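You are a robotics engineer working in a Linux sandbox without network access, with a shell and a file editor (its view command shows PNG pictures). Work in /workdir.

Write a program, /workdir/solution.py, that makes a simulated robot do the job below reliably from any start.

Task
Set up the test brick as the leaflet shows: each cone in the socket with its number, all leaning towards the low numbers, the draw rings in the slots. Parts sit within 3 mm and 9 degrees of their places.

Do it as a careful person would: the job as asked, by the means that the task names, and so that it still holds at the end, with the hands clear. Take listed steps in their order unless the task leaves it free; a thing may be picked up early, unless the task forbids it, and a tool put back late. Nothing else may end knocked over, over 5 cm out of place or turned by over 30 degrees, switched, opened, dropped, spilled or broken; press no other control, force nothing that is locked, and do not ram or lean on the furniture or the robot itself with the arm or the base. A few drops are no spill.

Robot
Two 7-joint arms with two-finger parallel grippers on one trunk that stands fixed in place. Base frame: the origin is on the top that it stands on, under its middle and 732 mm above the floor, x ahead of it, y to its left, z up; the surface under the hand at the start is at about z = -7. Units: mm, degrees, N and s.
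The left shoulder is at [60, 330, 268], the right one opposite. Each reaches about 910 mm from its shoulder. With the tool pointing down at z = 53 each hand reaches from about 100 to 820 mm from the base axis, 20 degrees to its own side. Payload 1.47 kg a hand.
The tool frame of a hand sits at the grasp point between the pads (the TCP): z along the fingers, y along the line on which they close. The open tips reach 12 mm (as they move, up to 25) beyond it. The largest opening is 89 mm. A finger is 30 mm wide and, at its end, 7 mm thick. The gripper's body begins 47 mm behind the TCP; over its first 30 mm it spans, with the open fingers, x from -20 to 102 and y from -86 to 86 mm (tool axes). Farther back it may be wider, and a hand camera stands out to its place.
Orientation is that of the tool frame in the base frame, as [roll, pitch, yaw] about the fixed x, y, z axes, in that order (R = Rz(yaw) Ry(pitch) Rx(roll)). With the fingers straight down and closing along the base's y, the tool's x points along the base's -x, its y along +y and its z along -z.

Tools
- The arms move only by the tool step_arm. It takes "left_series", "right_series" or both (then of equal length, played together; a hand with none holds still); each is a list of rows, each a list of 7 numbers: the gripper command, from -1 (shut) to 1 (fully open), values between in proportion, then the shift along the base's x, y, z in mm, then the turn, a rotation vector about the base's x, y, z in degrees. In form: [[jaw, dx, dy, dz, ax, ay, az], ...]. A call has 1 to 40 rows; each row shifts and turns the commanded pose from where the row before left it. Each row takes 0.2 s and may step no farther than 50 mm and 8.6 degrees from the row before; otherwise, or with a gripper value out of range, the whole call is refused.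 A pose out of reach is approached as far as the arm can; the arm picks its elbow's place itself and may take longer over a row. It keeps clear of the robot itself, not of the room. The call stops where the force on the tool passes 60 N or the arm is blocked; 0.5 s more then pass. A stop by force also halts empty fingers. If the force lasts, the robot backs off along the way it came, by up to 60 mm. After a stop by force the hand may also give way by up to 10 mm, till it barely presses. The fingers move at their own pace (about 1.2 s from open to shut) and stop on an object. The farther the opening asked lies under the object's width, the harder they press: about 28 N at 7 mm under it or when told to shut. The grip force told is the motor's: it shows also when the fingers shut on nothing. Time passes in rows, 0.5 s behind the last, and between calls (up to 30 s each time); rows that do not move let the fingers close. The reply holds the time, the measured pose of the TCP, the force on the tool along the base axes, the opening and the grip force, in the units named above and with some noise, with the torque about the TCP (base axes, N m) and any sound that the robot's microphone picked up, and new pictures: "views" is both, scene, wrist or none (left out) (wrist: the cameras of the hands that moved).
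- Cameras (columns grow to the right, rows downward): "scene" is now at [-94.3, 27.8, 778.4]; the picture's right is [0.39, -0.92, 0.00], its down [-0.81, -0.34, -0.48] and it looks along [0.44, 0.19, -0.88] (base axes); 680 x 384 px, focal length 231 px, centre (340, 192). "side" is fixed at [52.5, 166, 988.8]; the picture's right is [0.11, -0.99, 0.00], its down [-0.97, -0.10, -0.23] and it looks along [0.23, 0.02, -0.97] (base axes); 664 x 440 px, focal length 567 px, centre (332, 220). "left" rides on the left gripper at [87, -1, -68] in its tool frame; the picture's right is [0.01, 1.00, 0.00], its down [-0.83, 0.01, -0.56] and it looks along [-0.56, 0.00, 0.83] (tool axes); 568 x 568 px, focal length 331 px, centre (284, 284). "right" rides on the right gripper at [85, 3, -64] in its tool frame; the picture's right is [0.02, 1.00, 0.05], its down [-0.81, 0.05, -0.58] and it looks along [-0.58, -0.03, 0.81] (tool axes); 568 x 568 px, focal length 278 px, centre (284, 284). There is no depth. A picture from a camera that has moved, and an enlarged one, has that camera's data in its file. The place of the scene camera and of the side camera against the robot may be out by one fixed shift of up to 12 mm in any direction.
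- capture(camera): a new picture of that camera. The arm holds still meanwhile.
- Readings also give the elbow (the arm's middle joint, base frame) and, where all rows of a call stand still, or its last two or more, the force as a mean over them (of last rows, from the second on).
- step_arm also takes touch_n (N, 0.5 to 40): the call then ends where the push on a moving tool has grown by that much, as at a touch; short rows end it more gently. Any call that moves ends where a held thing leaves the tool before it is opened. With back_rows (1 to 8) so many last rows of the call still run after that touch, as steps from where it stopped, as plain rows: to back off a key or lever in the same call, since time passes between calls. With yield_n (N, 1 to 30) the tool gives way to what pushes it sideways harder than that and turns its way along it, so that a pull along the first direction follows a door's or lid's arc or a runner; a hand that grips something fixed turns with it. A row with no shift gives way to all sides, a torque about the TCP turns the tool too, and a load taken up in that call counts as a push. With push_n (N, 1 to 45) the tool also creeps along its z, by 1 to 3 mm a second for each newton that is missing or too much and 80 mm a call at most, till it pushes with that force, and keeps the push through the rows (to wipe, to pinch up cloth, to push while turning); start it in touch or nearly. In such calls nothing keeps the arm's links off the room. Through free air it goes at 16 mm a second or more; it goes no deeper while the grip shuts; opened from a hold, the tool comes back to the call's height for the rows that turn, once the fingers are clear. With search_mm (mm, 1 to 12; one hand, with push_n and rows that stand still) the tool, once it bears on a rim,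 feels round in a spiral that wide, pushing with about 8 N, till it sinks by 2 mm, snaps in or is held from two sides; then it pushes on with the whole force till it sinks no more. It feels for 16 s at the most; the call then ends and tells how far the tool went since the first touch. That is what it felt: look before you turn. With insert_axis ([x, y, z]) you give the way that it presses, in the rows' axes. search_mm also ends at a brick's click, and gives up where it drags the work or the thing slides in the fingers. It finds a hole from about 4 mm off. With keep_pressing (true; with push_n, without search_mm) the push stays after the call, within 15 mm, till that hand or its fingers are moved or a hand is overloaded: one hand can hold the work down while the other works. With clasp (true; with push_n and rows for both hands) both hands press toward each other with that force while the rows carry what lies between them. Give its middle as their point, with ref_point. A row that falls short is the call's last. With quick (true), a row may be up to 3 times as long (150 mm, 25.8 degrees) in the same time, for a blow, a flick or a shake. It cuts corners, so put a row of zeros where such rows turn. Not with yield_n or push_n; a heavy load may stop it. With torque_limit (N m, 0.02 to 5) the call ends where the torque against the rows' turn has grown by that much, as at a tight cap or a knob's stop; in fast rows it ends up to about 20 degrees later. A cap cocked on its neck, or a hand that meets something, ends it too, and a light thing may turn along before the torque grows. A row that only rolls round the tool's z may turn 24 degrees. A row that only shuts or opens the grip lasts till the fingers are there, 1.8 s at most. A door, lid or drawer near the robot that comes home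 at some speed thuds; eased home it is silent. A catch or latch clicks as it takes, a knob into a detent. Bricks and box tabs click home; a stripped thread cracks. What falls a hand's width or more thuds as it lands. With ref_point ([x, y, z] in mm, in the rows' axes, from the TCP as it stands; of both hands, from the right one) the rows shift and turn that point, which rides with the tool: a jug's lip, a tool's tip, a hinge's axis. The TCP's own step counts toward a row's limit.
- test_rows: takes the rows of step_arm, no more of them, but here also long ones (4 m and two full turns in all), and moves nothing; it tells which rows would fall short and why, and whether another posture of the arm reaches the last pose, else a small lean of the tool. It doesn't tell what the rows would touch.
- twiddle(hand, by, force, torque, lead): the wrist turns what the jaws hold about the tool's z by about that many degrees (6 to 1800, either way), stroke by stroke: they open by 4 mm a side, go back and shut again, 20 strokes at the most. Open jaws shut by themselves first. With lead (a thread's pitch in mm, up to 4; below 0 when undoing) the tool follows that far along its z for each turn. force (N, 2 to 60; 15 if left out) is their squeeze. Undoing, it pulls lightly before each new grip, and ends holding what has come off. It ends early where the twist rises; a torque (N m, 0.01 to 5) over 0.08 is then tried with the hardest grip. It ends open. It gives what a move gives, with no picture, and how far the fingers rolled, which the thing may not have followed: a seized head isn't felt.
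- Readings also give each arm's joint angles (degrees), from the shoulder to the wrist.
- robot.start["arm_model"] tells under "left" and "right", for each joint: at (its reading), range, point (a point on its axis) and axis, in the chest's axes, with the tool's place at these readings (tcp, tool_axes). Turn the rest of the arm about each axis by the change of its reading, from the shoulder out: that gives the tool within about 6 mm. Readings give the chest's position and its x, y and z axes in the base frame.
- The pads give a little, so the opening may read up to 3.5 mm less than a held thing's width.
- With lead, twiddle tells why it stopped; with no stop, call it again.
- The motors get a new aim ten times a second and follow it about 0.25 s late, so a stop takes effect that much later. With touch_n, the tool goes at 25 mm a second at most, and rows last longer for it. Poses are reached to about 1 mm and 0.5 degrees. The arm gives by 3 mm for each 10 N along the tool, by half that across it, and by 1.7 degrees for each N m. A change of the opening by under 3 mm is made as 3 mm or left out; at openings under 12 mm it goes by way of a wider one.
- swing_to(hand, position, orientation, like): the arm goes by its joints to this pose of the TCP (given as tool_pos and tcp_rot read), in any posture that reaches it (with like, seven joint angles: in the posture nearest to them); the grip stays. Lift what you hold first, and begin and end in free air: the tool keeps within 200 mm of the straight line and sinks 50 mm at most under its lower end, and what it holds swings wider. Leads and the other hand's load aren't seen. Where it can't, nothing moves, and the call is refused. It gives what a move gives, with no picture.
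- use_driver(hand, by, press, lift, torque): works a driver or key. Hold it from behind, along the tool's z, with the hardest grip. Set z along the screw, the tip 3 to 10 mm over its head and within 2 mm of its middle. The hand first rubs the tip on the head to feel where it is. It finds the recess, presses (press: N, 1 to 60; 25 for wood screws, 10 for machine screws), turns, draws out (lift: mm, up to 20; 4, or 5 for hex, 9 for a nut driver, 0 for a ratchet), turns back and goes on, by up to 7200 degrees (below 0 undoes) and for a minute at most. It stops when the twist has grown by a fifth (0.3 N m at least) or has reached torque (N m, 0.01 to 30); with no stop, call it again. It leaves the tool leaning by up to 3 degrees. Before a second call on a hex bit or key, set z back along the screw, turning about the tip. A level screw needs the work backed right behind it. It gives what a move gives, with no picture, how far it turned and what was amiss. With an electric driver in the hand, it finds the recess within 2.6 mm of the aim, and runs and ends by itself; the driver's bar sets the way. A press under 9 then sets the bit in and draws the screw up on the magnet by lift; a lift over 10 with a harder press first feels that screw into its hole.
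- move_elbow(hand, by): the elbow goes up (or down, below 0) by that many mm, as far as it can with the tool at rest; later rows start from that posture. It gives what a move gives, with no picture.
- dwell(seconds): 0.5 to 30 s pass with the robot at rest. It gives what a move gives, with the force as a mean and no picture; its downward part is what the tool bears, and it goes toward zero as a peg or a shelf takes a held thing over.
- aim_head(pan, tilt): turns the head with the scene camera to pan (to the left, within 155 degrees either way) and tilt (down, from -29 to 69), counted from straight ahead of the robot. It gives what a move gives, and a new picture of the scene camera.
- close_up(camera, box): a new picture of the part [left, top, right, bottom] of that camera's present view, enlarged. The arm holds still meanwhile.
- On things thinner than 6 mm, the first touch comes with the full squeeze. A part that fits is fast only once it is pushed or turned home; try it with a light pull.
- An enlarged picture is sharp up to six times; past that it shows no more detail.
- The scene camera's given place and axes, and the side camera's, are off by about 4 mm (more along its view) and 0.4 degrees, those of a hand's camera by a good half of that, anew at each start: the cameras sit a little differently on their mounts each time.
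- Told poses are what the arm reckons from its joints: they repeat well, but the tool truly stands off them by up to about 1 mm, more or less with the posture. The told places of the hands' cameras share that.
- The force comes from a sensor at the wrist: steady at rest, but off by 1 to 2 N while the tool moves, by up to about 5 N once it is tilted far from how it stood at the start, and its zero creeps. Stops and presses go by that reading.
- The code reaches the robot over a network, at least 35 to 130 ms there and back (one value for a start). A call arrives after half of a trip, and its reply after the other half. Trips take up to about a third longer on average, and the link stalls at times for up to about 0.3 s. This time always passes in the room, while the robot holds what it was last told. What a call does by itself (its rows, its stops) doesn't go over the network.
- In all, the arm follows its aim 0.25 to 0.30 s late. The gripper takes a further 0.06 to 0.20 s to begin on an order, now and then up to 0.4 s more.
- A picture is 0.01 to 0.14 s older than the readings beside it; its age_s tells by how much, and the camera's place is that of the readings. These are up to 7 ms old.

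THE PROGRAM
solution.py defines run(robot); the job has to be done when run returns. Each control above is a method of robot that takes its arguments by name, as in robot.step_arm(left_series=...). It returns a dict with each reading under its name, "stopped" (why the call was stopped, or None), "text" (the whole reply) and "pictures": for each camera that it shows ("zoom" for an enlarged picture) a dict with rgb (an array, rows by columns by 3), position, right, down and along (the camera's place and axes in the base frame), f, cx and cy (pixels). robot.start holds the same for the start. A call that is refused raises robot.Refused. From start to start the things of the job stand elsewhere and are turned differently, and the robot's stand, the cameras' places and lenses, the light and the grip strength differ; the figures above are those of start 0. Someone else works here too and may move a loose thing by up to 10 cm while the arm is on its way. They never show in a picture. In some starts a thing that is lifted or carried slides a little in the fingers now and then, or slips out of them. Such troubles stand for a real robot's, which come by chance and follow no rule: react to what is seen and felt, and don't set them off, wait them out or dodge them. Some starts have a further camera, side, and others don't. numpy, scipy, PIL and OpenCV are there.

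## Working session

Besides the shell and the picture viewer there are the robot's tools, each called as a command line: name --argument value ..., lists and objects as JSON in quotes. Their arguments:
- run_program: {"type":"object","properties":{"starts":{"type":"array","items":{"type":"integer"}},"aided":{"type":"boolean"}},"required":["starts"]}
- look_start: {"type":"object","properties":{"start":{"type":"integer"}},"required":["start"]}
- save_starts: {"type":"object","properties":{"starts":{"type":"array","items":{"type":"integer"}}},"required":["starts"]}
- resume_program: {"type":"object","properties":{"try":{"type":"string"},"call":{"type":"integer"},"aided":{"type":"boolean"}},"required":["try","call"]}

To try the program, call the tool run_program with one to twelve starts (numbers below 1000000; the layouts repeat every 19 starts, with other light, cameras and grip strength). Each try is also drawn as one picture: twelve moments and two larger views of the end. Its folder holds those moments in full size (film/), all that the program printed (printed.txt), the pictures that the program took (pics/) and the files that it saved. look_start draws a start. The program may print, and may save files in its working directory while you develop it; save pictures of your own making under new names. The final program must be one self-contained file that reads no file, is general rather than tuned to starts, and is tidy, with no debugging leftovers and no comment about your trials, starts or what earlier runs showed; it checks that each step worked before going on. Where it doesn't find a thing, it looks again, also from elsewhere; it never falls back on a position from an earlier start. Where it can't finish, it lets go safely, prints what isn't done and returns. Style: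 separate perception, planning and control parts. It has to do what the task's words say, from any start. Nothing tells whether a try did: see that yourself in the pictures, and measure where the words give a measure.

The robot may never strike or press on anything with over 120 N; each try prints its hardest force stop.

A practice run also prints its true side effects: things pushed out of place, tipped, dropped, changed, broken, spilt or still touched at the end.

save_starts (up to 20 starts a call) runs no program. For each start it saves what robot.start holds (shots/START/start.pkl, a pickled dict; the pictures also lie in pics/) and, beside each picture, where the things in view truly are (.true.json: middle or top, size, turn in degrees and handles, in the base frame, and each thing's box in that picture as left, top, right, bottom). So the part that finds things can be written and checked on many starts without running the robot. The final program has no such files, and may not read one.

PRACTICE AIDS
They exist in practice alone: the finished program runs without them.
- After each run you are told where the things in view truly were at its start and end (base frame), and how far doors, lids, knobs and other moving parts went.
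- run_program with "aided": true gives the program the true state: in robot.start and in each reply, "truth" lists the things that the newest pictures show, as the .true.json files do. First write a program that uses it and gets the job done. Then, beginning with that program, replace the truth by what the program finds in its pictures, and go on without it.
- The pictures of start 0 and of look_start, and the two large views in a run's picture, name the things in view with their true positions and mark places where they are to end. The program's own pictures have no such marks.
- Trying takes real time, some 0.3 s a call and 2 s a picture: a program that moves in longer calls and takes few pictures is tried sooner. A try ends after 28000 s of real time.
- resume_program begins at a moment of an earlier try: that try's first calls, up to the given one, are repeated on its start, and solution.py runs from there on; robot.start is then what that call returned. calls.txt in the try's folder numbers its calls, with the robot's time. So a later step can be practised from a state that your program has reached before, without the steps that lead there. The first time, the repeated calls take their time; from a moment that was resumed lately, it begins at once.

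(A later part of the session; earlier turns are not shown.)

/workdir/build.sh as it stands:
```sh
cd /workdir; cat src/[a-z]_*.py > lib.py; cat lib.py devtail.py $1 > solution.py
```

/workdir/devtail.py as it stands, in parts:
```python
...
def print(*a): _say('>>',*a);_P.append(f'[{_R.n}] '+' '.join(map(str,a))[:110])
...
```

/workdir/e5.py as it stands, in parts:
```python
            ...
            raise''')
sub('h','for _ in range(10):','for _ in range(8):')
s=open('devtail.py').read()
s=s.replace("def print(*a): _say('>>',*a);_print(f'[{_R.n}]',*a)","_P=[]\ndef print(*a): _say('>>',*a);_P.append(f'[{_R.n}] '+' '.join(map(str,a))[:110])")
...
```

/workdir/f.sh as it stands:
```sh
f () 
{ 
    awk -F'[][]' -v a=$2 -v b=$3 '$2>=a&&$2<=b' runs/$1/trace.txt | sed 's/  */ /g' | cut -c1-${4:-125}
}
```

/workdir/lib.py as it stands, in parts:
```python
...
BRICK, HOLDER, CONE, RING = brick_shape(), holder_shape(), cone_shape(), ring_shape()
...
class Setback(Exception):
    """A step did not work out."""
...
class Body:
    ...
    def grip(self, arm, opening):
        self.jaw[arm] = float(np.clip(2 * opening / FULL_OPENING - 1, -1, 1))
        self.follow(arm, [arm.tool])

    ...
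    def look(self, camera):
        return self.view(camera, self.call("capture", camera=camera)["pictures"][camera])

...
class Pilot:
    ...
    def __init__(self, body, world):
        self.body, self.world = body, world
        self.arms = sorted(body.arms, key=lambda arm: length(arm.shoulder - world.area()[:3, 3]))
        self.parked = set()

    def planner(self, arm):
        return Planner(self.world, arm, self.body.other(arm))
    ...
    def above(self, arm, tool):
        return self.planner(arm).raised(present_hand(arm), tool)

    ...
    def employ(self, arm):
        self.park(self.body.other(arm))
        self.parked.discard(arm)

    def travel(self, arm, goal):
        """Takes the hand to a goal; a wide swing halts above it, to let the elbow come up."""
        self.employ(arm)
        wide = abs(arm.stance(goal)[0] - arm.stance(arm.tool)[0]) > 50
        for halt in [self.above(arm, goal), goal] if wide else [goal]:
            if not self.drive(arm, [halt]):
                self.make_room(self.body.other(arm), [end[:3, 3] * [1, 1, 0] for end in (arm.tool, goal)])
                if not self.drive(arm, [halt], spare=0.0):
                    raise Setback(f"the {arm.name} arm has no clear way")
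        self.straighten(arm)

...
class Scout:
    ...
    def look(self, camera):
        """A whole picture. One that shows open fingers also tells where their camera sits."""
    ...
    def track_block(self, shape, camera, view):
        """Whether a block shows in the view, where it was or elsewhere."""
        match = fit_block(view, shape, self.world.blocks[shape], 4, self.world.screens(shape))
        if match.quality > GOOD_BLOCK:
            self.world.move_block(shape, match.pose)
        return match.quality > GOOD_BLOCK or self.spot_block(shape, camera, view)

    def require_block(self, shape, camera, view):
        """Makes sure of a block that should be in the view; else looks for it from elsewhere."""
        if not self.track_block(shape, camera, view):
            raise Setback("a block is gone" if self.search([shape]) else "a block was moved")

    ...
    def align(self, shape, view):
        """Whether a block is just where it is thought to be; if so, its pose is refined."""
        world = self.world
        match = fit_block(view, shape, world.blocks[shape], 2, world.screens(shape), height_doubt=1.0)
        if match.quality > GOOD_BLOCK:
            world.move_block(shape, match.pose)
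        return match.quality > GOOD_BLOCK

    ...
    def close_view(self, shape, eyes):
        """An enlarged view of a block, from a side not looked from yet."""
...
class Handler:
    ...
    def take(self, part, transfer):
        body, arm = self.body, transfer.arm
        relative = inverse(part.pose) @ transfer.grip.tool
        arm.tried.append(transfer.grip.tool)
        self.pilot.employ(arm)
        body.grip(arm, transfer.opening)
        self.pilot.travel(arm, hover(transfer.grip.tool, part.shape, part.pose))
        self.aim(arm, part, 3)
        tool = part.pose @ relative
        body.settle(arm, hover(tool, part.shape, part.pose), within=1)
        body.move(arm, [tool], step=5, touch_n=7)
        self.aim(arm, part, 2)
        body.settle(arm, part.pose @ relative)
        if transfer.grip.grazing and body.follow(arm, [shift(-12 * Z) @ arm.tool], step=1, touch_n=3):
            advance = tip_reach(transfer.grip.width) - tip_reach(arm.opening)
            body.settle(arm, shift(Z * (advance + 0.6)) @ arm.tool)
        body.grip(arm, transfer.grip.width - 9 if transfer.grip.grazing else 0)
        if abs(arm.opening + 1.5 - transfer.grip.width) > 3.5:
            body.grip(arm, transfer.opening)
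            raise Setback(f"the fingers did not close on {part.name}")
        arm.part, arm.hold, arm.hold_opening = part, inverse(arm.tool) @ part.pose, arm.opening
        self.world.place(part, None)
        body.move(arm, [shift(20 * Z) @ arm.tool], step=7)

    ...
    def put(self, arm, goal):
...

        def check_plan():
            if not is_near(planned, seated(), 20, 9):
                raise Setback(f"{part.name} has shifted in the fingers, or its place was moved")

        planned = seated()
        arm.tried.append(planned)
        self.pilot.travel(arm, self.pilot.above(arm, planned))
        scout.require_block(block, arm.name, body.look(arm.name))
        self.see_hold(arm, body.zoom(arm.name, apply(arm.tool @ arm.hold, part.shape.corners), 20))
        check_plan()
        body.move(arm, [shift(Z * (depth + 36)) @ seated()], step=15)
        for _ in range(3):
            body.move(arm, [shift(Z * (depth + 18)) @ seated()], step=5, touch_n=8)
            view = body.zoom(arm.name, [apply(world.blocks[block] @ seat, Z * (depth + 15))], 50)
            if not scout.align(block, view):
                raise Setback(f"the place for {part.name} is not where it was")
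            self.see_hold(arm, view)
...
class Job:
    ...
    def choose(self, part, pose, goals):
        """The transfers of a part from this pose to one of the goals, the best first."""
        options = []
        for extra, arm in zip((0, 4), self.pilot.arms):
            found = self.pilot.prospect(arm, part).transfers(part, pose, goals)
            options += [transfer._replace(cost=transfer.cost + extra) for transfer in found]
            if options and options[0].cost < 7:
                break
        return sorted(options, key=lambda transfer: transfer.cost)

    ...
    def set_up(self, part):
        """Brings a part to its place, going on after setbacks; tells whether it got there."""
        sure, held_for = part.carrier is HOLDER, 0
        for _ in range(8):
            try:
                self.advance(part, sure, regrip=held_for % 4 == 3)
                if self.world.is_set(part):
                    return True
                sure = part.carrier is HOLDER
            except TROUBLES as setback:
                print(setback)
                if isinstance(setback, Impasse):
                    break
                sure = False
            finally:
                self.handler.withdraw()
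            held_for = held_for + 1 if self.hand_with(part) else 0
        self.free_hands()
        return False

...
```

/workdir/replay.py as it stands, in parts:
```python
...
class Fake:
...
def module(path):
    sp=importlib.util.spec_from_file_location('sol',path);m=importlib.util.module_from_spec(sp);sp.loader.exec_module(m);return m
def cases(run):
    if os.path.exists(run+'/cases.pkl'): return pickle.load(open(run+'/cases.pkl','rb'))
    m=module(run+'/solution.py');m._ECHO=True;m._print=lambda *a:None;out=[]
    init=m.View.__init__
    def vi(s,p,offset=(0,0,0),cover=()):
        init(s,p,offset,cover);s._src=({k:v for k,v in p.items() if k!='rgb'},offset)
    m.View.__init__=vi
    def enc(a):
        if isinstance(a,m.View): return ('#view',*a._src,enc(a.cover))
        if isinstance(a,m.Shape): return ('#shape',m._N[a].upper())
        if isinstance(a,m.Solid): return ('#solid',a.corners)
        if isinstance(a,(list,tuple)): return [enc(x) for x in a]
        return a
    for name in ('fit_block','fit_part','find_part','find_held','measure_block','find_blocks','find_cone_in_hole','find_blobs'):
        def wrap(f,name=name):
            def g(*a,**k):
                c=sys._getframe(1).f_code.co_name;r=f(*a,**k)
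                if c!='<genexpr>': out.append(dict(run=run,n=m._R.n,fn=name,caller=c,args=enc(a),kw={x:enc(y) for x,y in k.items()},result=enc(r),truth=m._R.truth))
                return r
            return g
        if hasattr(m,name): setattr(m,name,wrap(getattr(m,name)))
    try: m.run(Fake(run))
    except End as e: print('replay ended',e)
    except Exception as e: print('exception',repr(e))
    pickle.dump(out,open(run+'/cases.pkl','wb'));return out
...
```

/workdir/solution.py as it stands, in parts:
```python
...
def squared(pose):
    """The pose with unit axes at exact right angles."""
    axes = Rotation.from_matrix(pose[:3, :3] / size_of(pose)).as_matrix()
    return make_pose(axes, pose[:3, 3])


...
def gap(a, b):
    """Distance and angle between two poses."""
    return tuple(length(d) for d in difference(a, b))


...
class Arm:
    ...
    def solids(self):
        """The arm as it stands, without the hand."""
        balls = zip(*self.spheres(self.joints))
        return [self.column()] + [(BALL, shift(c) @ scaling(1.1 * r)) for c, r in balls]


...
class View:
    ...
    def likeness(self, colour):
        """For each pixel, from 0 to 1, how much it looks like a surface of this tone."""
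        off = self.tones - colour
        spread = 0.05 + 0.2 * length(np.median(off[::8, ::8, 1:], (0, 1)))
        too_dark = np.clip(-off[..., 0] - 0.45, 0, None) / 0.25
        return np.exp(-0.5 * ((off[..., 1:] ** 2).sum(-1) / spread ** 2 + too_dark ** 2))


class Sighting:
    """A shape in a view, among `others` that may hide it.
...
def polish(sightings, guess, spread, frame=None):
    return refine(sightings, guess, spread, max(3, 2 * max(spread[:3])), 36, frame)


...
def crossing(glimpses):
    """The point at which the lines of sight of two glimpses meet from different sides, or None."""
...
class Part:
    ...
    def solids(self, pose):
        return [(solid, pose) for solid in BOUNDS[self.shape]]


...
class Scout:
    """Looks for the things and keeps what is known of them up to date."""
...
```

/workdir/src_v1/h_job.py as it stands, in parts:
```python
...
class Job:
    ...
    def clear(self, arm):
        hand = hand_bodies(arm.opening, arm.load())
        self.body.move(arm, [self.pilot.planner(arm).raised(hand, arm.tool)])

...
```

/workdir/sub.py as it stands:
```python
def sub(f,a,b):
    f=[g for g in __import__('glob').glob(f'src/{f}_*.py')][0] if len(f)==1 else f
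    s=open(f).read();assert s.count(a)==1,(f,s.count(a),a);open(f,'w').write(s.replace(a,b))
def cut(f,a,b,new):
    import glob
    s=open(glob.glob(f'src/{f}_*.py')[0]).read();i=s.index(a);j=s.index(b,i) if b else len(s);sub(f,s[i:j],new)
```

View /workdir/v/a.png

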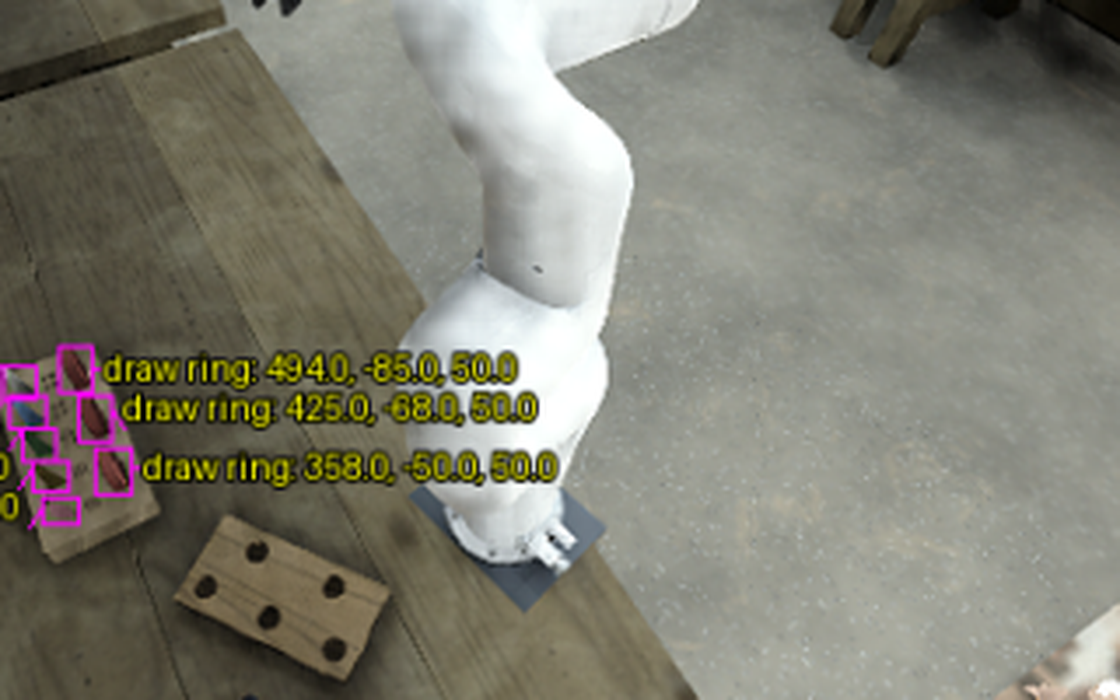

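```bash
cd /workdir && cp -r src src_v5 && cat > e10.py <<'E'
from sub import *
sub('h','''        scout.require_block(block, arm.name, body.look(arm.name))
        self.see_hold''','''        if not scout.track_block(block, arm.name, body.look(arm.name)):
            scout.align(block, scout.close_view(block, []))
            check_plan()
            self.pilot.travel(arm, self.pilot.above(arm, planned))
        self.see_hold''')
sub('h','''        self.pilot.employ(arm)
        body.grip(arm, transfer.opening)''','''        self.pilot.employ(arm)
        if arm.correction is None:
            self.scout.look(arm.name)
        body.grip(arm, transfer.opening)''')
sub('h','''        for extra, arm in zip((0, 4), self.pilot.arms):
''','''        for extra, arm in zip((0, 4), self.pilot.arms):
            if self.pilot.dead_ends[arm] > 1:
                continue
''')
sub('h','''        sure, held_for = part.carrier is HOLDER, 0
''','''        sure, held_for = part.carrier is HOLDER, 0
        self.pilot.dead_ends.clear()
''')
sub('g','''        self.parked = set()
''','''        self.parked = set()
        self.dead_ends = collections.Counter()
''')
sub('g','''                    raise Setback(f"the {arm.name} arm has no clear way")''','''                    self.dead_ends[arm] += 1
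                    raise Setback(f"the {arm.name} arm has no clear way")''')
sub('h','for _ in range(8):\n            try:','for _ in range(10):\n            try:')
E
python e10.py && sh build.sh && export OMP_NUM_THREADS=1; . ./f.sh; f 027_start168 127 366 150 | grep -v -e track_block -e blobs -e settle
```

```text
[127] >> DROP cone 10 0.14
[128] ! heard: thud
[128] grip 35.90 35.50 [-0.1 -0.1 0.1]
[129] >> cone 10 slipped out of the fingers
[130] grip 45.00 45.60 [-0.1 0. 0. ]
[134] spot_part find_part cone 0.94 [541.8 164.3 13.2] yaw -37.8 tilt 97.3 ERR [-0.2 -1.7 0.2] 0.2 t97
[138] spot_part find_part cone 0.78 [539.4 170.2 18.7] yaw -129.1 tilt 86.0 ERR [-2.6 4.2 5.7] -91.1 t97
[138] triangulate find_tumbled cone 0.75 [544.4 165.5 18.3] yaw -38.6 tilt 95.4 ERR [ 2.4 -0.5 5.3] -0.6 t97
[142] spot_part find_part cone 0.93 [542.6 166.3 13.3] yaw -37.6 tilt 97.3 ERR [0.6 0.3 0.3] 0.4 t97
[142] triangulate find_tumbled cone 0.80 [539.3 166.8 17.3] yaw -9.7 tilt 85.6 ERR [-2.7 0.8 4.3] 28.3 t97
[142] triangulate find_tumbled cone 0.90 [537.7 170.3 10.3] yaw 120.4 tilt 83.3 ERR [-4.3 4.3 -2.7] 158.4 t97
[142] CHOOSE cone 10 - 99
[142] CHOOSE cone 10 left 40.01 9.00 72.11 [-19.6 516.8 26.1 0. -0. 143.3] [-18.7 248.2 48.4 -57. 11. 66.1]
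[145] grip 88.80 88.70 [ 0.1 -0.3 0. ]
[148] recognise fit_part cone 0.97 [537.5 169.1 10.5] yaw 118.4 tilt 83.2 ERR [-4.5 3.1 -2.5] 156.4 t97
[151] recognise fit_part cone 0.90 [538.5 167.6 10.6] yaw 116.5 tilt 83.3 ERR [-3.5 1.6 -2.4] 154.5 t97
[156] grip 0.00 6.50 [-0.7 -0.5 13.3]
[157] grip 88.80 88.70 [0.2 0. 0.3]
[157] >> the fingers did not close on cone 10
[162] find_blocks holder [0.86, 0.45, 0.28, 0.23] [570.5 212.6 2.7] yaw -138.7 tilt 0.0 ERR [-0.5 -1.4 0.7] 0.3 t0
[163] find_blocks holder [0.86, 0.43, 0.22, 0.18] [570.4 212.7 2.7] yaw -138.8 tilt 0.0 ERR [-0.6 -1.3 0.7] 0.2 t0
[164] align fit_block holder 0.97 [570.4 212.5 1.8] yaw -138.8 tilt 0.0 ERR [-0.6 -1.5 -0.2] 0.2 t0
[164] recognise fit_part cone 0.47 [551.4 173.2 9.5] yaw 117.4 tilt 83.7 ERR [ 4.4 -25.8 -3.5] 102.4 t97
[164] recognise fit_part cone 0.45 [551.1 173.4 9.6] yaw 116.8 tilt 83.6 ERR [ 4.1 -25.6 -3.4] 101.8 t97
[165] spot_part find_part cone 0.86 [546.7 197.1 12.5] yaw 15.5 tilt 97.3 ERR [-0.3 -1.9 -0.5] 0.5 t97
[169] align fit_block holder 0.85 [567.7 213.6 1.2] yaw -138.9 tilt 0.0 ERR [-3.3 -0.4 -0.8] 0.1 t0
[169] recognise fit_part cone 0.45 [549.6 173. 8.9] yaw 119.1 tilt 83.6 ERR [ 2.6 -26. -4.1] 104.1 t97
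[169] recognise fit_part cone 0.47 [549.5 172.9 8.8] yaw 118.6 tilt 83.5 ERR [ 2.5 -26.1 -4.2] 103.6 t97
[170] spot_part find_part cone 0.98 [544.2 197.7 11.7] yaw 15.5 tilt 97.3 ERR [-2.8 -1.3 -1.3] 0.5 t97
[170] triangulate find_tumbled cone 0.61 [545.9 195.6 3.8] yaw 34.7 tilt 61.3 ERR [-1.1 -3.4 -9.2] 19.7 t97
[175] align fit_block holder 0.88 [569.6 215.4 0.3] yaw -138.8 tilt 0.0 ERR [-1.4 1.4 -1.7] 0.2 t0
[175] recognise fit_part cone 0.44 [550.7 176. 8.1] yaw 117.2 tilt 83.5 ERR [ 3.7 -23. -4.9] 102.2 t97
[175] recognise fit_part cone 0.44 [550.7 176. 8. ] yaw 117.4 tilt 83.6 ERR [ 3.7 -23. -5. ] 102.4 t97
[176] spot_part find_part cone 0.94 [546.1 200.3 10.8] yaw 15.5 tilt 97.3 ERR [-0.9 1.3 -2.2] 0.5 t97
[176] triangulate find_tumbled cone 0.68 [545.9 200.2 11.2] yaw 15.4 tilt 97.3 ERR [-1.1 1.2 -1.8] 0.4 t97
[176] triangulate find_tumbled cone 0.82 [541.4 198.4 19.4] yaw 73.8 tilt 85.5 ERR [-5.6 -0.6 6.4] 58.8 t97
[176] CHOOSE cone 10 left 26.62 8.00 72.51 [-15.3 498.7 30.4 0. -0. 20. ] [-21.1 303.7 43. 0.1 1.8 158.8]
[177] grip 88.80 88.70 [ 0.1 -0.2 0.3]
[180] recognise fit_part cone 0.83 [544.2 198.5 19.4] yaw 68.2 tilt 85.3 ERR [-2.8 -0.5 6.4] 53.2 t97
[183] recognise fit_part cone 0.84 [544.4 198.7 19.1] yaw 58.8 tilt 85.6 ERR [-2.6 -0.3 6.1] 43.8 t97
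[188] TOUCH True [ 0.9 -0.5 4.5 -0.1 -0. 0. ] [-0.1 0. 0.7] 
[193] grip 63.51 73.60 [ 0.1 -0.1 0.4]
[198] see_hold fit_part cone 0.87 [343. 221.3 152.9] yaw -130.1 tilt 85.7 ERR [ 0. -1.7 6.9] 81.9 t97
[198] see_hold find_held cone 0.87 [342.8 221.4 153.1] yaw -136.8 tilt 85.9 ERR [-0.2 -1.6 7.1] 75.2 t97
[198] hold [ 0.3 -0.2 -0.1 -0.5 0.1 0.3] 73.60
[201] align fit_block brick 0.89 [273.3 134.5 8.6] yaw -132.3 tilt 0.0 ERR [-0.7 -0.5 -0.4] 0.7 t0
[201] see_hold fit_part cone 0.89 [347.7 222.4 50.5] yaw -133.0 tilt 85.7 ERR [-0.3 -1.6 6.5] 78.0 t97
[201] see_hold find_held cone 0.89 [347.4 222.6 50.8] yaw -144.0 tilt 85.6 ERR [-0.6 -1.4 6.8] 67.0 t97
[201] hold [-0.1 -0.1 0. -0.3 -0.2 -0.4] 73.60
[203] TOUCH True [-0.2 0.4 9. -0.2 0.1 0.1] [ 0. -0.2 0.7] 
[204] grip 85.10 85.20 [-0.1 -0.2 0.6]
[206] align fit_block brick 0.93 [273.8 134.6 8.3] yaw -132.3 tilt 0.0 ERR [-0.2 -0.4 -0.7] 0.7 t0
[206] recognise fit_part cone 0.87 [346.8 222. 32.5] yaw -137.5 tilt 83.8 ERR [-0.2 -2. 6.5] 74.5 t97
[206] SEAT cone 10 False [117. 83.8]
[211] align fit_block brick 0.95 [274. 133. 8.9] yaw -132.3 tilt 0.0 ERR [ 0. -2. -0.1] 0.7 t0
[211] recognise fit_part cone 0.84 [348.1 220.1 32.2] yaw -143.5 tilt 85.1 ERR [ 1.1 -3.9 6.2] 68.5 t97
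[211] SEAT cone 10 False [117.4 85.1]
[211] CHOOSE cone 10 left 12.30 6.98 9.69 [-18.4 327.8 45.3 -20.2 40.4 70.3] [-44.2 328.5 71.4 41.9 32.1 118.3]
[212] grip 19.69 19.60 [ 0. -0.3 0.2]
[215] recognise fit_part cone 0.96 [348.1 220.6 31.6] yaw -169.6 tilt 86.5 ERR [ 1.1 -3.4 5.6] 42.4 t97
[218] recognise fit_part cone 0.89 [348.7 221.3 32. ] yaw -178.8 tilt 86.2 ERR [ 1.7 -2.7 6. ] 33.2 t97
[223] grip 0.00 8.30 [-0.1 -0.1 0.8]
[228] see_hold fit_part cone 0.97 [294.2 116.8 181.1] yaw -131.0 tilt 2.4 ERR [-1.8 -7.2 1.1] 116.0 t14
[228] hold [-0.4 -0.3 -1.7 1.4 -2.2 0. ] 8.30
[231] align fit_block brick 0.91 [273.4 135.1 8.4] yaw -132.6 tilt 0.0 ERR [-0.6 0.1 -0.6] 0.4 t0
[231] see_hold fit_part cone 0.98 [293.6 119.3 77.5] yaw -131.9 tilt 0.5 ERR [-2.4 -6.7 1.5] 117.1 t12
[231] hold [-0.1 -0.2 -0.2 1. -0.2 -0.2] 8.30
[236] TOUCH True [-0.9 -1.1 9.6 0.6 -0.2 -0.3] [ 0.7 -0.4 1.2] 
[237] grip 19.80 20.40 [ 0. -0.3 0.6]
[239] align fit_block brick 0.75 [273.9 135.1 8.2] yaw -132.7 tilt 0.0 ERR [-0.1 0.1 -0.8] 0.3 t0
[239] recognise fit_part cone 0.42 [290.8 119.2 49.3] yaw -133.5 tilt 3.0 ERR [-2.2 -0.8 -0.7] 119.5 t0
[239] recognise fit_part cone 0.55 [291.1 117.3 49.1] yaw -131.2 tilt 7.1 ERR [-1.9 -2.7 -0.9] 121.8 t0
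[239] >> cone 10 does not stand as it was put
[244] align fit_block brick 0.87 [272.4 133.1 8.6] yaw -132.3 tilt 0.0 ERR [-1.6 -1.9 -0.4] 0.7 t0
[244] recognise fit_part cone 0.76 [291.5 112.9 49.3] yaw -131.0 tilt 10.0 ERR [-1.5 -7.1 -0.7] 122.0 t0
[244] SEAT cone 10 False [ 5. 10.1]
[244] CHOOSE cone 10 left 3.11 0.00 11.17 [-42. 322. 71.9 -5.2 8.1 122.8] [-40.8 316.4 71.8 -12.1 1.7 119.1]
[245] grip 31.17 31.30 [-0.1 -0.4 0.1]
[248] recognise fit_part cone 0.97 [291. 112.2 49. ] yaw -134.8 tilt 11.7 ERR [-2. -7.8 -1. ] 118.2 t0
[251] recognise fit_part cone 0.98 [290.7 111.9 49. ] yaw -134.5 tilt 12.0 ERR [-2.3 -8.1 -1. ] 118.5 t0
[256] grip 0.00 10.90 [0. 0. 0.3]
[261] see_hold fit_part cone 0.92 [291.6 118.8 180.2] yaw -131.6 tilt 0.9 ERR [-2.4 -7.2 0.2] 119.4 t12
[261] hold [ 1.4 -0.3 -0. -0.3 0.6 -0.8] 10.90
[264] align fit_block brick 0.87 [272.8 134.4 8.8] yaw -132.1 tilt 0.0 ERR [-1.2 -0.6 -0.2] 0.9 t0
[264] see_hold fit_part cone 0.92 [292.6 119.2 77.6] yaw -132.6 tilt 0.9 ERR [-2.4 -6.8 0.6] 118.4 t13
[264] hold [-0.3 0.2 -0.2 0. -0.5 0.5] 10.90
[266] TOUCH True [ 0. -0.6 9. 0.3 0.1 -0.2] [ 0. -0.4 0.7] 
[267] grip 22.40 22.40 [ 0. -0.2 0.5]
[269] align fit_block brick 0.88 [273. 134.4 8.7] yaw -132.1 tilt 0.0 ERR [-1. -0.6 -0.3] 0.9 t0
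[269] recognise fit_part cone 0.90 [291.5 113.5 49.6] yaw -133.1 tilt 9.0 ERR [-2.5 -6.5 -0.4] 119.9 t0
[269] SEAT cone 10 False [5.8 9. ]
[274] align fit_block brick 0.89 [273. 133.4 9. ] yaw -132.2 tilt 0.0 ERR [-1. -1.6 0. ] 0.8 t0
[274] recognise fit_part cone 0.93 [290.9 112.6 49.1] yaw -137.2 tilt 12.8 ERR [-3.1 -7.4 -0.9] 115.8 t0
[274] SEAT cone 10 False [ 5.9 13.5]
[274] CHOOSE cone 10 left 3.24 0.00 11.17 [-42.2 321.6 72.1 -3.5 6.8 -62.6] [-40.4 316.1 72. -14.8 0.2 -61. ]
[275] grip 31.17 31.60 [ 0.2 -0.2 0.2]
[278] recognise fit_part cone 0.96 [291. 114.5 49.2] yaw -137.5 tilt 12.5 ERR [-3. -5.5 -0.8] 115.5 t0
[281] recognise fit_part cone 0.97 [291.1 114.5 49.1] yaw -135.7 tilt 12.5 ERR [-2.9 -5.5 -0.9] 117.3 t0
[286] grip 0.00 10.90 [ 0.2 -0.2 0.1]
[292] see_hold fit_part cone 0.93 [291.7 118. 179.5] yaw -132.6 tilt 0.4 ERR [-2.3 -6. -0.5] 117.4 t12
[292] hold [-0. -0.4 0.2 -0.1 0.2 0.4] 10.90
[295] align fit_block brick 0.83 [272.5 135.4 9.1] yaw -132.3 tilt 0.0 ERR [-1.5 0.4 0.1] 0.7 t0
[295] see_hold fit_part cone 0.94 [290.7 119.9 77.4] yaw -132.9 tilt 0.2 ERR [-2.3 -5.1 -0.6] 117.1 t12
[295] hold [-0. 0.2 0.6 -0.2 -0. 0.2] 10.90
[299] TOUCH True [ 0.4 0.5 7.7 0.2 -0. -0.6] [ 2.5 -0.1 -1.1] 
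[300] grip 22.40 22.80 [0.1 0. 0.5]
[302] align fit_block brick 0.81 [272.4 135.1 9.3] yaw -132.3 tilt 0.0 ERR [-1.6 0.1 0.3] 0.7 t0
[302] recognise fit_part cone 0.36 [290.4 119.8 50.5] yaw -131.7 tilt 2.5 ERR [-2.6 -0.2 0.5] 121.3 t0
[302] recognise fit_part cone 0.53 [290.3 114.5 49.7] yaw -131.9 tilt 8.5 ERR [-2.7 -5.5 -0.3] 121.1 t0
[302] >> cone 10 does not stand as it was put
[307] align fit_block brick 0.87 [271.4 135.5 8.8] yaw -132.2 tilt 0.0 ERR [-2.6 0.5 -0.2] 0.8 t0
[307] recognise fit_part cone 0.57 [290.8 117.2 49.8] yaw -133.1 tilt 4.7 ERR [-2.2 -2.8 -0.2] 119.9 t0
[307] recognise fit_part cone 0.97 [289.3 113.6 50.1] yaw -134.3 tilt 13.2 ERR [-3.7 -6.4 0.1] 118.7 t0
[307] SEAT cone 10 False [ 6.9 13.3]
[307] CHOOSE cone 10 left 3.38 0.00 11.17 [ -42.7 314.9 73.7 2.3 3.8 -121. ] [ -40.8 308.6 72.3 -9. -3. -121.8]
[308] grip 31.17 30.80 [-0.1 -0.1 0.4]
[311] recognise fit_part cone 0.98 [290.1 114.4 50. ] yaw -133.9 tilt 13.5 ERR [-2.9 -5.6 0. ] 119.1 t0
[313] recognise fit_part cone 0.98 [289.7 113.8 49.8] yaw -133.5 tilt 13.5 ERR [-3.3 -6.2 -0.2] 119.5 t0
[318] grip 0.00 10.40 [ 0.1 -0.2 0.4]
[323] see_hold fit_part cone 0.73 [290.5 119.5 180.3] yaw -131.1 tilt 1.5 ERR [-3.5 -6.5 1.3] 119.9 t13
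[323] see_hold find_held cone 0.77 [290.9 119.7 180.2] yaw -128.8 tilt 1.8 ERR [-3.1 -6.3 1.2] 122.2 t13
[323] hold [-1.8 0.1 -0.7 -0.4 -2.1 -2.8] 10.40
[326] align fit_block brick 0.83 [272.8 135.4 8.2] yaw -132.3 tilt 0.0 ERR [-1.2 0.4 -0.8] 0.7 t0
[326] see_hold fit_part cone 0.76 [291.2 120.8 76.8] yaw -132.2 tilt 0.4 ERR [-2.8 -6.2 0.8] 121.8 t15
[326] see_hold find_held cone 0.80 [292.4 121.1 76.8] yaw -131.7 tilt 12.5 ERR [-1.6 -5.9 0.8] 122.3 t15
[326] hold [ -8.5 -0.7 -1.6 0.7 -12.3 1.8] 10.40
[326] >> cone 10 has shifted in the fingers, or its place was moved
[331] see_hold fit_part cone 0.79 [293.4 119.1 179.6] yaw -132.2 tilt 0.3 ERR [-1.6 -5.9 1.6] 118.8 t23
[331] see_hold find_held cone 0.86 [295.3 119.6 180.1] yaw -134.0 tilt 3.9 ERR [ 0.3 -5.4 2.1] 117.0 t23
[331] hold [ 0.7 -0. -0. -0.5 4.1 1.4] 10.40
[334] align fit_block brick 0.77 [272.7 135.4 8.1] yaw -132.3 tilt 0.0 ERR [-1.3 0.4 -0.9] 0.7 t0
[334] see_hold fit_part cone 0.81 [291.3 120.3 77.4] yaw -132.5 tilt 0.5 ERR [ 0.3 -5.7 1.4] 118.5 t20
[334] see_hold find_held cone 0.83 [291.9 120.4 77.8] yaw -131.4 tilt 10.2 ERR [ 0.9 -5.6 1.8] 119.6 t20
[334] hold [-0.3 -0.3 0. 0.1 -0.3 0.1] 10.40
[336] TOUCH True [ 0.7 -0.3 18.8 -0.2 -0.1 -0.2] [ 0.1 -0.3 0.5] 
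[337] TOUCH False [ 0.6 -0.2 -2.5 0.2 0.1 -0.3] [1.9 4.1 9.5] ['the left tool went since the first touch: [0.3, -0.2, -2.5]']
[339] align fit_block brick 0.78 [273.1 132.2 8.2] yaw -132.6 tilt 0.0 ERR [-0.9 0.2 -0.8] 0.4 t0
[339] see_hold fit_part cone 0.73 [288.7 119.8 72.7] yaw -133.4 tilt 2.4 ERR [ 0.7 -5.2 1.7] 116.6 t31
[339] see_hold find_held cone 0.86 [290.1 120.3 73.9] yaw -133.2 tilt 5.9 ERR [ 2.1 -4.7 2.9] 116.8 t31
[339] hold [-4.1 -1.4 -2.6 1.9 -5.4 1.2] 10.40
[341] TOUCH True [-0.5 -0.1 16.7 0.4 0.4 -0.2] [0.1 0.3 1.1] 
[342] TOUCH False [-0.4 1.6 -7.6 -0.6 0.2 1.7] [-0.7 1.3 10. ] ['the left tool went since the first touch: [-0.5, 1.6, -7.4]']
[343] grip 21.90 22.40 [-0.1 -0.2 0.5]
[345] align fit_block brick 0.80 [272.9 132.2 8.4] yaw -132.6 tilt 0.0 ERR [-1.1 0.2 -0.6] 0.4 t0
[345] recognise fit_part cone 0.69 [290.7 118.5 49.5] yaw -130.6 tilt 3.1 ERR [-7.3 -8.5 23.5] 102.4 t97
[345] recognise fit_part cone 0.80 [295.7 120.2 49.1] yaw -126.3 tilt 7.4 ERR [-2.3 -6.8 23.1] 106.7 t97
[345] SEAT cone 10 False [4.8 9.7]
[346] CHOOSE cone 11 left 2.86 0.00 11.17 [-14.2 472.6 57.4 -7.2 1. -8. ] [-48.7 321.3 72. -4.3 5.9 -53.9]
[347] grip 31.17 31.30 [ 0.1 -0.3 0.3]
[350] recognise fit_part cone 0.14 [518.3 206.3 34.9] yaw -53.0 tilt 0.0 ERR [19.3 12.3 21.9] 15.0 t97
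[350] >> cone 11 is not where it was
[355] align fit_block holder 0.80 [568.4 212.2 0.7] yaw -138.9 tilt 0.0 ERR [-2.6 -1.8 -1.3] 0.1 t0
[355] recognise fit_part cone 0.22 [521.6 197.4 34.8] yaw -52.5 tilt 9.1 ERR [22.6 3.4 21.8] 15.5 t97
[355] recognise fit_part cone 0.31 [520.5 196.1 34.5] yaw -52.4 tilt 9.0 ERR [21.5 2.1 21.5] 15.6 t97
[356] spot_part find_part cone 0.93 [484. 193.3 -4. ] yaw -68.0 tilt 97.3 ERR [-15. -0.7 -17. ] 0.0 t97
[360] align fit_block holder 0.78 [568.7 215.3 0.5] yaw -138.7 tilt 0.0 ERR [-2.3 1.3 -1.5] 0.3 t0
[360] recognise fit_part cone 0.24 [520.7 204.7 35. ] yaw -51.8 tilt 3.3 ERR [21.7 10.7 22. ] 16.2 t97
[360] recognise fit_part cone 0.26 [512.4 208.6 34.1] yaw -52.2 tilt 10.8 ERR [13.4 14.6 21.1] 15.8 t97
[361] spot_part find_part cone 0.96 [496.2 194.5 11.1] yaw -68.2 tilt 97.3 ERR [-2.8 0.5 -1.9] -0.2 t97
[361] triangulate find_tumbled cone 0.64 [507. 190.7 25.5] yaw -60.1 tilt 23.5 ERR [ 8. -3.3 12.5] 7.9 t97
[365] align fit_block holder 0.88 [572. 212.1 0.4] yaw -138.8 tilt 0.0 ERR [ 1. -1.9 -1.6] 0.2 t0
[365] recognise fit_part cone 0.31 [528. 205.5 34.8] yaw -54.4 tilt 6.0 ERR [29. 11.5 21.8] 13.6 t97
[365] recognise fit_part cone 0.43 [525.2 215.6 32.5] yaw -51.4 tilt 16.9 ERR [26.2 21.6 19.5] 16.6 t97
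[366] spot_part find_part cone 0.94 [499. 191.8 10.9] yaw -68.0 tilt 97.3 ERR [-0. -2.2 -2.1] -0.0 t97
[366] triangulate find_tumbled cone 0.93 [496.1 191.7 8.5] yaw -68.3 tilt 83.1 ERR [-2.9 -2.3 -4.5] -0.3 t97
[366] triangulate find_tumbled cone 0.81 [497. 196.3 19.4] yaw 0.1 tilt 85.2 ERR [-2. 2.3 6.4] 68.1 t97
[366] CHOOSE cone 11 - 99
[366] CHOOSE cone 11 - 99
[366] >> there is no way to take cone 11
[366] CHOOSE cone 12 left 2.25 0.00 11.17 [ -8. 537.2 57.5 4.8 5.5 48.6] [-55.6 331.6 72. -5. 5.3 133.1]
```

```bash
cd /workdir && cat > t66.py <<'E'
"""compare two-view rules on recorded runs"""
import replay,numpy as np,sys
for name in sys.argv[1:]:
    run='runs/'+name.replace('_','_start');m=replay.module(run+'/solution.py');m._ECHO=True;m._print=lambda *a:None
    if not hasattr(m.Scout,'triangulate'): continue
    t0=m.Scout.triangulate
    def tri(s,part,glimpse,match,m=m,t0=t0):
        w=s.world;out=[]
        for other,earlier,em in s.glimpses:
            c=m.crossing([earlier,glimpse]) if other is part else None
            if c is None or not -15<c[2]-w.table<100: continue
            S=[m.Sighting(v,part.shape,v.likeness(col),w.solids(part)) for v,_,col in (earlier,glimpse)]
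            for q,p in (em,match):
                if q>.5:
                    F=[m.polish([x],p,m.RESTING) for x in S];J=m.polish(S,p,m.RESTING)
                    out.append(f'   each {F[0].quality:.2f} {F[1].quality:.2f} gap {np.round(m.gap(m.squared(F[0].pose),m.squared(F[1].pose)),1)} joint {J.quality:.2f} '+m._vs(part.shape,F[1].pose).split('yaw')[1])
        r=t0(s,part,glimpse,match)
        if out: print(name,m._R.n,part.name,f'{r.quality:.2f}',m._vs(part.shape,r.pose).split('yaw')[-1],'\n'+'\n'.join(out),flush=True)
        return r
    m.Scout.triangulate=tri
    try: m.run(replay.Fake(run))
    except replay.End: pass
E
export OMP_NUM_THREADS=1; (timeout 560 python t66.py 027_168 027_170 > a.txt 2>&1 &) ; timeout 560 python t66.py 027_167 027_169 > b.txt 2>&1; sleep 5; cat a.txt b.txt | sed 's/  */ /g' | cut -c1-130
```

```text
027_168 138 cone 10 0.70 -38.6 tilt 95.4 ERR [ 2.4 -0.5 5.3] -0.6 t97 
 each 0.94 0.94 gap [2.5 0.2] joint 0.60 -38.0 tilt 97.3 ERR [-2.7 -1.2 0.3] 0.0 t97
 each 0.50 0.78 gap [1.9 0.2] joint 0.60 -129.1 tilt 86.0 ERR [-2.7 4.2 5.7] -91.1 t97
027_168 142 cone 10 0.85 120.4 tilt 83.3 ERR [-4.3 4.3 -2.7] 158.4 t97 
 each 0.94 0.92 gap [2.2 0.1] joint 0.66 -37.6 tilt 97.3 ERR [0.6 0.3 0.3] 0.4 t97
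 each 0.94 0.93 gap [2.2 0.1] joint 0.66 -37.6 tilt 97.3 ERR [0.6 0.4 0.3] 0.4 t97
 each 0.78 0.35 gap [0.8 1.2] joint 0.52 -130.2 tilt 86.0 ERR [-2.7 3.3 5.7] -92.2 t97
 each 0.94 0.93 gap [3.5 0.4] joint 0.81 -37.6 tilt 97.3 ERR [0.6 0.4 0.3] 0.4 t97
027_168 170 cone 10 0.65 15.5 tilt 97.3 ERR [-2.8 -1.3 -1.4] 0.5 t97 
 each 0.89 0.97 gap [2.4 0. ] joint 0.58 15.5 tilt 97.3 ERR [-2.7 -1.9 -0.5] 0.5 t97
 each 0.84 0.98 gap [2.3 0. ] joint 0.65 15.5 tilt 97.3 ERR [-2.8 -1.3 -1.3] 0.5 t97
027_168 176 cone 10 0.77 73.8 tilt 85.5 ERR [-5.6 -0.6 6.4] 58.8 t97 
 each 0.95 0.96 gap [3. 0.] joint 0.69 15.5 tilt 97.3 ERR [-1.9 0.7 -0.4] 0.5 t97
 each 0.81 0.94 gap [3.6 0. ] joint 0.76 15.5 tilt 97.3 ERR [-0.9 1.3 -2.2] 0.5 t97
 each 0.98 0.94 gap [2.7 0. ] joint 0.63 15.5 tilt 97.3 ERR [-1.5 1. -1.2] 0.5 t97
 each 0.98 0.94 gap [2.7 0. ] joint 0.58 15.5 tilt 97.3 ERR [-0.9 1.3 -2.2] 0.5 t97
027_168 361 cone 11 0.61 -68.2 tilt 97.3 ERR [-3.4 0.1 -1.3] -0.2 t97 
 each 0.91 0.33 gap [4.3 0.9] joint 0.47 -69.4 tilt 97.3 ERR [-15.9 3.8 -16.9] -1.4 t97
 each 0.89 0.96 gap [2.4 0.2] joint 0.61 -68.2 tilt 97.3 ERR [-2.9 0.5 -1.9] -0.2 t97
027_168 366 cone 11 0.88 -68.3 tilt 83.1 ERR [-2.9 -2.3 -4.5] -0.3 t97 
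 each 0.91 0.20 gap [1.1 3.7] joint 0.50 -64.2 tilt 97.3 ERR [-13.9 -3.9 -17. ] 3.8 t97
 each 0.89 0.94 gap [3. 0.] joint 0.81 -68.0 tilt 97.3 ERR [-0. -2.2 -2.1] -0.0 t97
 each 0.96 0.93 gap [3.7 0.2] joint 0.55 -68.0 tilt 97.3 ERR [-0.1 -2. -1.9] -0.0 t97
 each 0.95 0.94 gap [3.8 0.2] joint 0.56 -68.0 tilt 97.3 ERR [-0. -2.2 -2.1] -0.0 t97
027_168 691 cone 10 0.68 127.7 tilt 97.3 ERR [-1.7 -2. -0.5] 0.7 t97 
 each 0.85 0.98 gap [2.4 0. ] joint 0.67 127.7 tilt 97.3 ERR [-1.6 -1.9 -0.4] 0.7 t97
 each 0.85 0.98 gap [2.4 0. ] joint 0.68 127.7 tilt 97.3 ERR [-1.6 -1.9 -0.4] 0.7 t97
027_168 697 cone 10 0.90 127.7 tilt 97.3 ERR [-1.8 -1.9 -0.7] 0.7 t97 
 each 0.85 0.97 gap [2.4 0.1] joint 0.64 127.6 tilt 97.3 ERR [-0.1 -0.6 -0.4] 0.6 t97
 each 0.85 0.98 gap [2.4 0.1] joint 0.63 127.6 tilt 97.3 ERR [-0.1 -0.6 -0.4] 0.6 t97
 each 0.98 0.97 gap [2. 0.1] joint 0.90 127.6 tilt 97.3 ERR [-0.1 -0.7 -0.5] 0.6 t97
 each 0.98 0.98 gap [2. 0.1] joint 0.90 127.6 tilt 97.3 ERR [-0.1 -0.6 -0.4] 0.6 t97
027_170 68 cone 8 0.57 -179.3 tilt 97.3 ERR [-0.5 0.7 0.2] -0.3 t97 
 each 0.89 0.92 gap [1.1 0. ] joint 0.57 -179.3 tilt 97.3 ERR [-0.4 0.9 0.6] -0.3 t97
 each 0.89 0.92 gap [1.2 0. ] joint 0.55 -179.3 tilt 97.3 ERR [-0.3 1. 0.8] -0.3 t97
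027_170 72 cone 8 0.89 -179.3 tilt 97.3 ERR [-0.5 0.8 0.4] -0.3 t97 
 each 0.89 0.94 gap [1.6 0. ] joint 0.83 -179.2 tilt 97.3 ERR [-0.7 -0.3 0.6] -0.2 t97
 each 0.89 0.95 gap [1.8 0. ] joint 0.82 -179.2 tilt 97.3 ERR [-1. -0.1 1.1] -0.2 t97
 each 0.92 0.95 gap [1.3 0. ] joint 0.89 -179.2 tilt 97.3 ERR [-0.9 -0.1 1. ] -0.2 t97
 each 0.92 0.95 gap [1.3 0. ] joint 0.89 -179.2 tilt 97.3 ERR [-1. -0.1 1.1] -0.2 t97
027_170 182 cone 10 0.92 175.1 tilt 86.0 ERR [1. 0.7 0.3] 0.1 t86 
 each 0.95 0.97 gap [0.8 0.1] joint 0.92 175.1 tilt 86.0 ERR [1. 0.6 0.5] 0.1 t86
 each 0.95 0.97 gap [0.8 0.1] joint 0.92 175.1 tilt 86.0 ERR [1. 0.5 0.5] 0.1 t86
027_167 97 cone 9 0.87 -70.1 tilt 86.0 ERR [ 0. -0.1 -1.3] -0.1 t86 
 each 0.96 0.98 gap [0.7 0. ] joint 0.87 -70.1 tilt 86.0 ERR [ 0.3 0.7 -0. ] -0.1 t86
 each 0.95 0.98 gap [0.8 0. ] joint 0.85 -70.1 tilt 86.0 ERR [0.4 0.6 0.2] -0.1 t86
027_167 185 cone 12 0.83 -87.2 tilt 97.3 ERR [-0.7 0.5 0.8] -0.2 t97 
 each 0.91 0.83 gap [0.9 0.1] joint 0.83 -87.3 tilt 97.3 ERR [0.1 0.2 1. ] -0.3 t97
 each 0.91 0.83 gap [0.9 0.1] joint 0.83 -87.3 tilt 97.3 ERR [0.1 0.3 0.9] -0.3 t97
027_167 195 cone 12 0.78 -87.2 tilt 97.3 ERR [-0.3 -0.1 -1. ] -0.2 t97 
 each 0.91 0.98 gap [1.6 0.2] joint 0.68 -87.4 tilt 97.3 ERR [-1.4 -0.9 0.9] -0.4 t97
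 each 0.91 0.98 gap [1.3 0.2] joint 0.78 -87.4 tilt 97.3 ERR [-0.8 -0.7 0.4] -0.4 t97
 each 0.83 0.98 gap [1.7 0.2] joint 0.66 -87.4 tilt 97.3 ERR [-1.1 -0.8 0.7] -0.4 t97
 each 0.83 0.98 gap [1.5 0.2] joint 0.66 -87.4 tilt 97.3 ERR [-0.8 -0.7 0.4] -0.4 t97
027_167 196 cone 12 0.42 160.9 tilt 116.6 ERR [-71.1 603.5 -16.2] -129.1 t86 
 each 0.50 0.57 gap [2.1 0.2] joint 0.34 -25.5 tilt 86.0 ERR [-89.1 532.1 -0. ] 44.5 t86
027_167 219 cone 12 0.50 -34.9 tilt 86.0 ERR [-223.1 -354.2 -50. ] 1.1 t0 
 each 0.57 0.00 gap [0. 0.] joint 0.29 154.6 tilt 86.0 ERR [-153.9 -394.2 -50. ] -169.4 t0
 each 0.52 0.57 gap [1.6 0.2] joint 0.50 -34.6 tilt 86.0 ERR [-222.7 -353.5 -49.7] 1.4 t0
027_167 227 cone 12 0.46 8.2 tilt 62.4 ERR [ 209.9 -485.8 16.5] 44.2 t0 
 each 0.62 0.29 gap [0.7 3.1] joint 0.44 -38.0 tilt 97.3 ERR [ 305.3 -661.6 -55.5] -2.0 t0
 each 0.00 0.64 gap [0.2 0. ] joint 0.41 -125.5 tilt 97.3 ERR [ 208.4 -607.4 -55.6] -89.5 t0
027_167 424 cone 9 0.90 -70.1 tilt 86.0 ERR [-0.5 0.3 -1.3] -0.1 t86 
 each 0.93 0.95 gap [1.4 0. ] joint 0.89 -70.1 tilt 86.0 ERR [-0.7 1.2 0.1] -0.1 t86
 each 0.92 0.96 gap [1.1 0. ] joint 0.90 -70.1 tilt 86.0 ERR [-0.7 1. -0.2] -0.1 t86
027_167 446 cone 10 0.80 30.4 tilt 97.0 ERR [ 0.1 -0.1 0.9] -0.6 t97 
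 each 0.56 0.13 gap [0.7 1.5] joint 0.34 -172.7 tilt 97.3 ERR [-11.5 8.1 0.5] 156.3 t97
 each 0.62 0.79 gap [0.6 0.4] joint 0.66 -160.4 tilt 97.3 ERR [-1.4 -0.9 0.6] 168.6 t97
 each 0.80 0.66 gap [2.3 2.5] joint 0.65 -168.8 tilt 97.3 ERR [-5.8 -2.6 0.4] 160.2 t97
 each 0.65 0.79 gap [0.6 0.5] joint 0.70 -160.4 tilt 97.3 ERR [-1.4 -0.9 0.6] 168.6 t97
027_167 461 cone 12 0.27 63.8 tilt 97.3 ERR [ -82. -139. -30.6] 32.8 t97 
 each 0.00 0.55 gap [0.6 0. ] joint 0.27 63.8 tilt 97.3 ERR [ -81.9 -139.1 -30.6] 32.8 t97
027_167 466 cone 12 0.93 -87.3 tilt 97.3 ERR [-0.5 1.1 0.3] -0.3 t97 
 each 0.93 0.96 gap [0.3 0. ] joint 0.93 -87.3 tilt 97.3 ERR [-0.1 1.1 0.8] -0.3 t97
 each 0.93 0.96 gap [0.3 0. ] joint 0.93 -87.3 tilt 97.3 ERR [-0.3 1.1 0.5] -0.3 t97
027_167 568 cone 9 0.84 -70.2 tilt 86.0 ERR [-0.8 0.7 -1.5] -0.2 t86 
 each 0.86 0.74 gap [1.6 0.3] joint 0.77 -149.0 tilt 97.3 ERR [-4.2 -0.3 -5.6] -79.0 t86
 each 0.92 0.93 gap [1.3 0.1] joint 0.84 -70.2 tilt 86.0 ERR [-1.4 0.7 -0.1] -0.2 t86
027_169 75 cone 8 0.84 18.7 tilt 97.3 ERR [ 0.1 -0.8 -0.5] -0.3 t97 
 each 0.93 0.97 gap [1.1 0. ] joint 0.84 18.7 tilt 97.3 ERR [-0.5 -0.9 1. ] -0.3 t97
 each 0.93 0.97 gap [1.1 0. ] joint 0.84 18.7 tilt 97.3 ERR [-0.5 -0.9 1. ] -0.3 t97
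027_169 242 cone 11 0.86 -73.0 tilt 80.9 ERR [ 0.9 -3. -7.6] -77.0 t86 
 each 0.87 0.19 gap [5.2 5.7] joint 0.50 36.5 tilt 0.0 ERR [28.7 6.2 29.3] 32.5 t86
 each 0.92 0.94 gap [0.8 0.2] joint 0.81 4.3 tilt 86.0 ERR [-0.7 -0.3 -0.1] 0.3 t86
```

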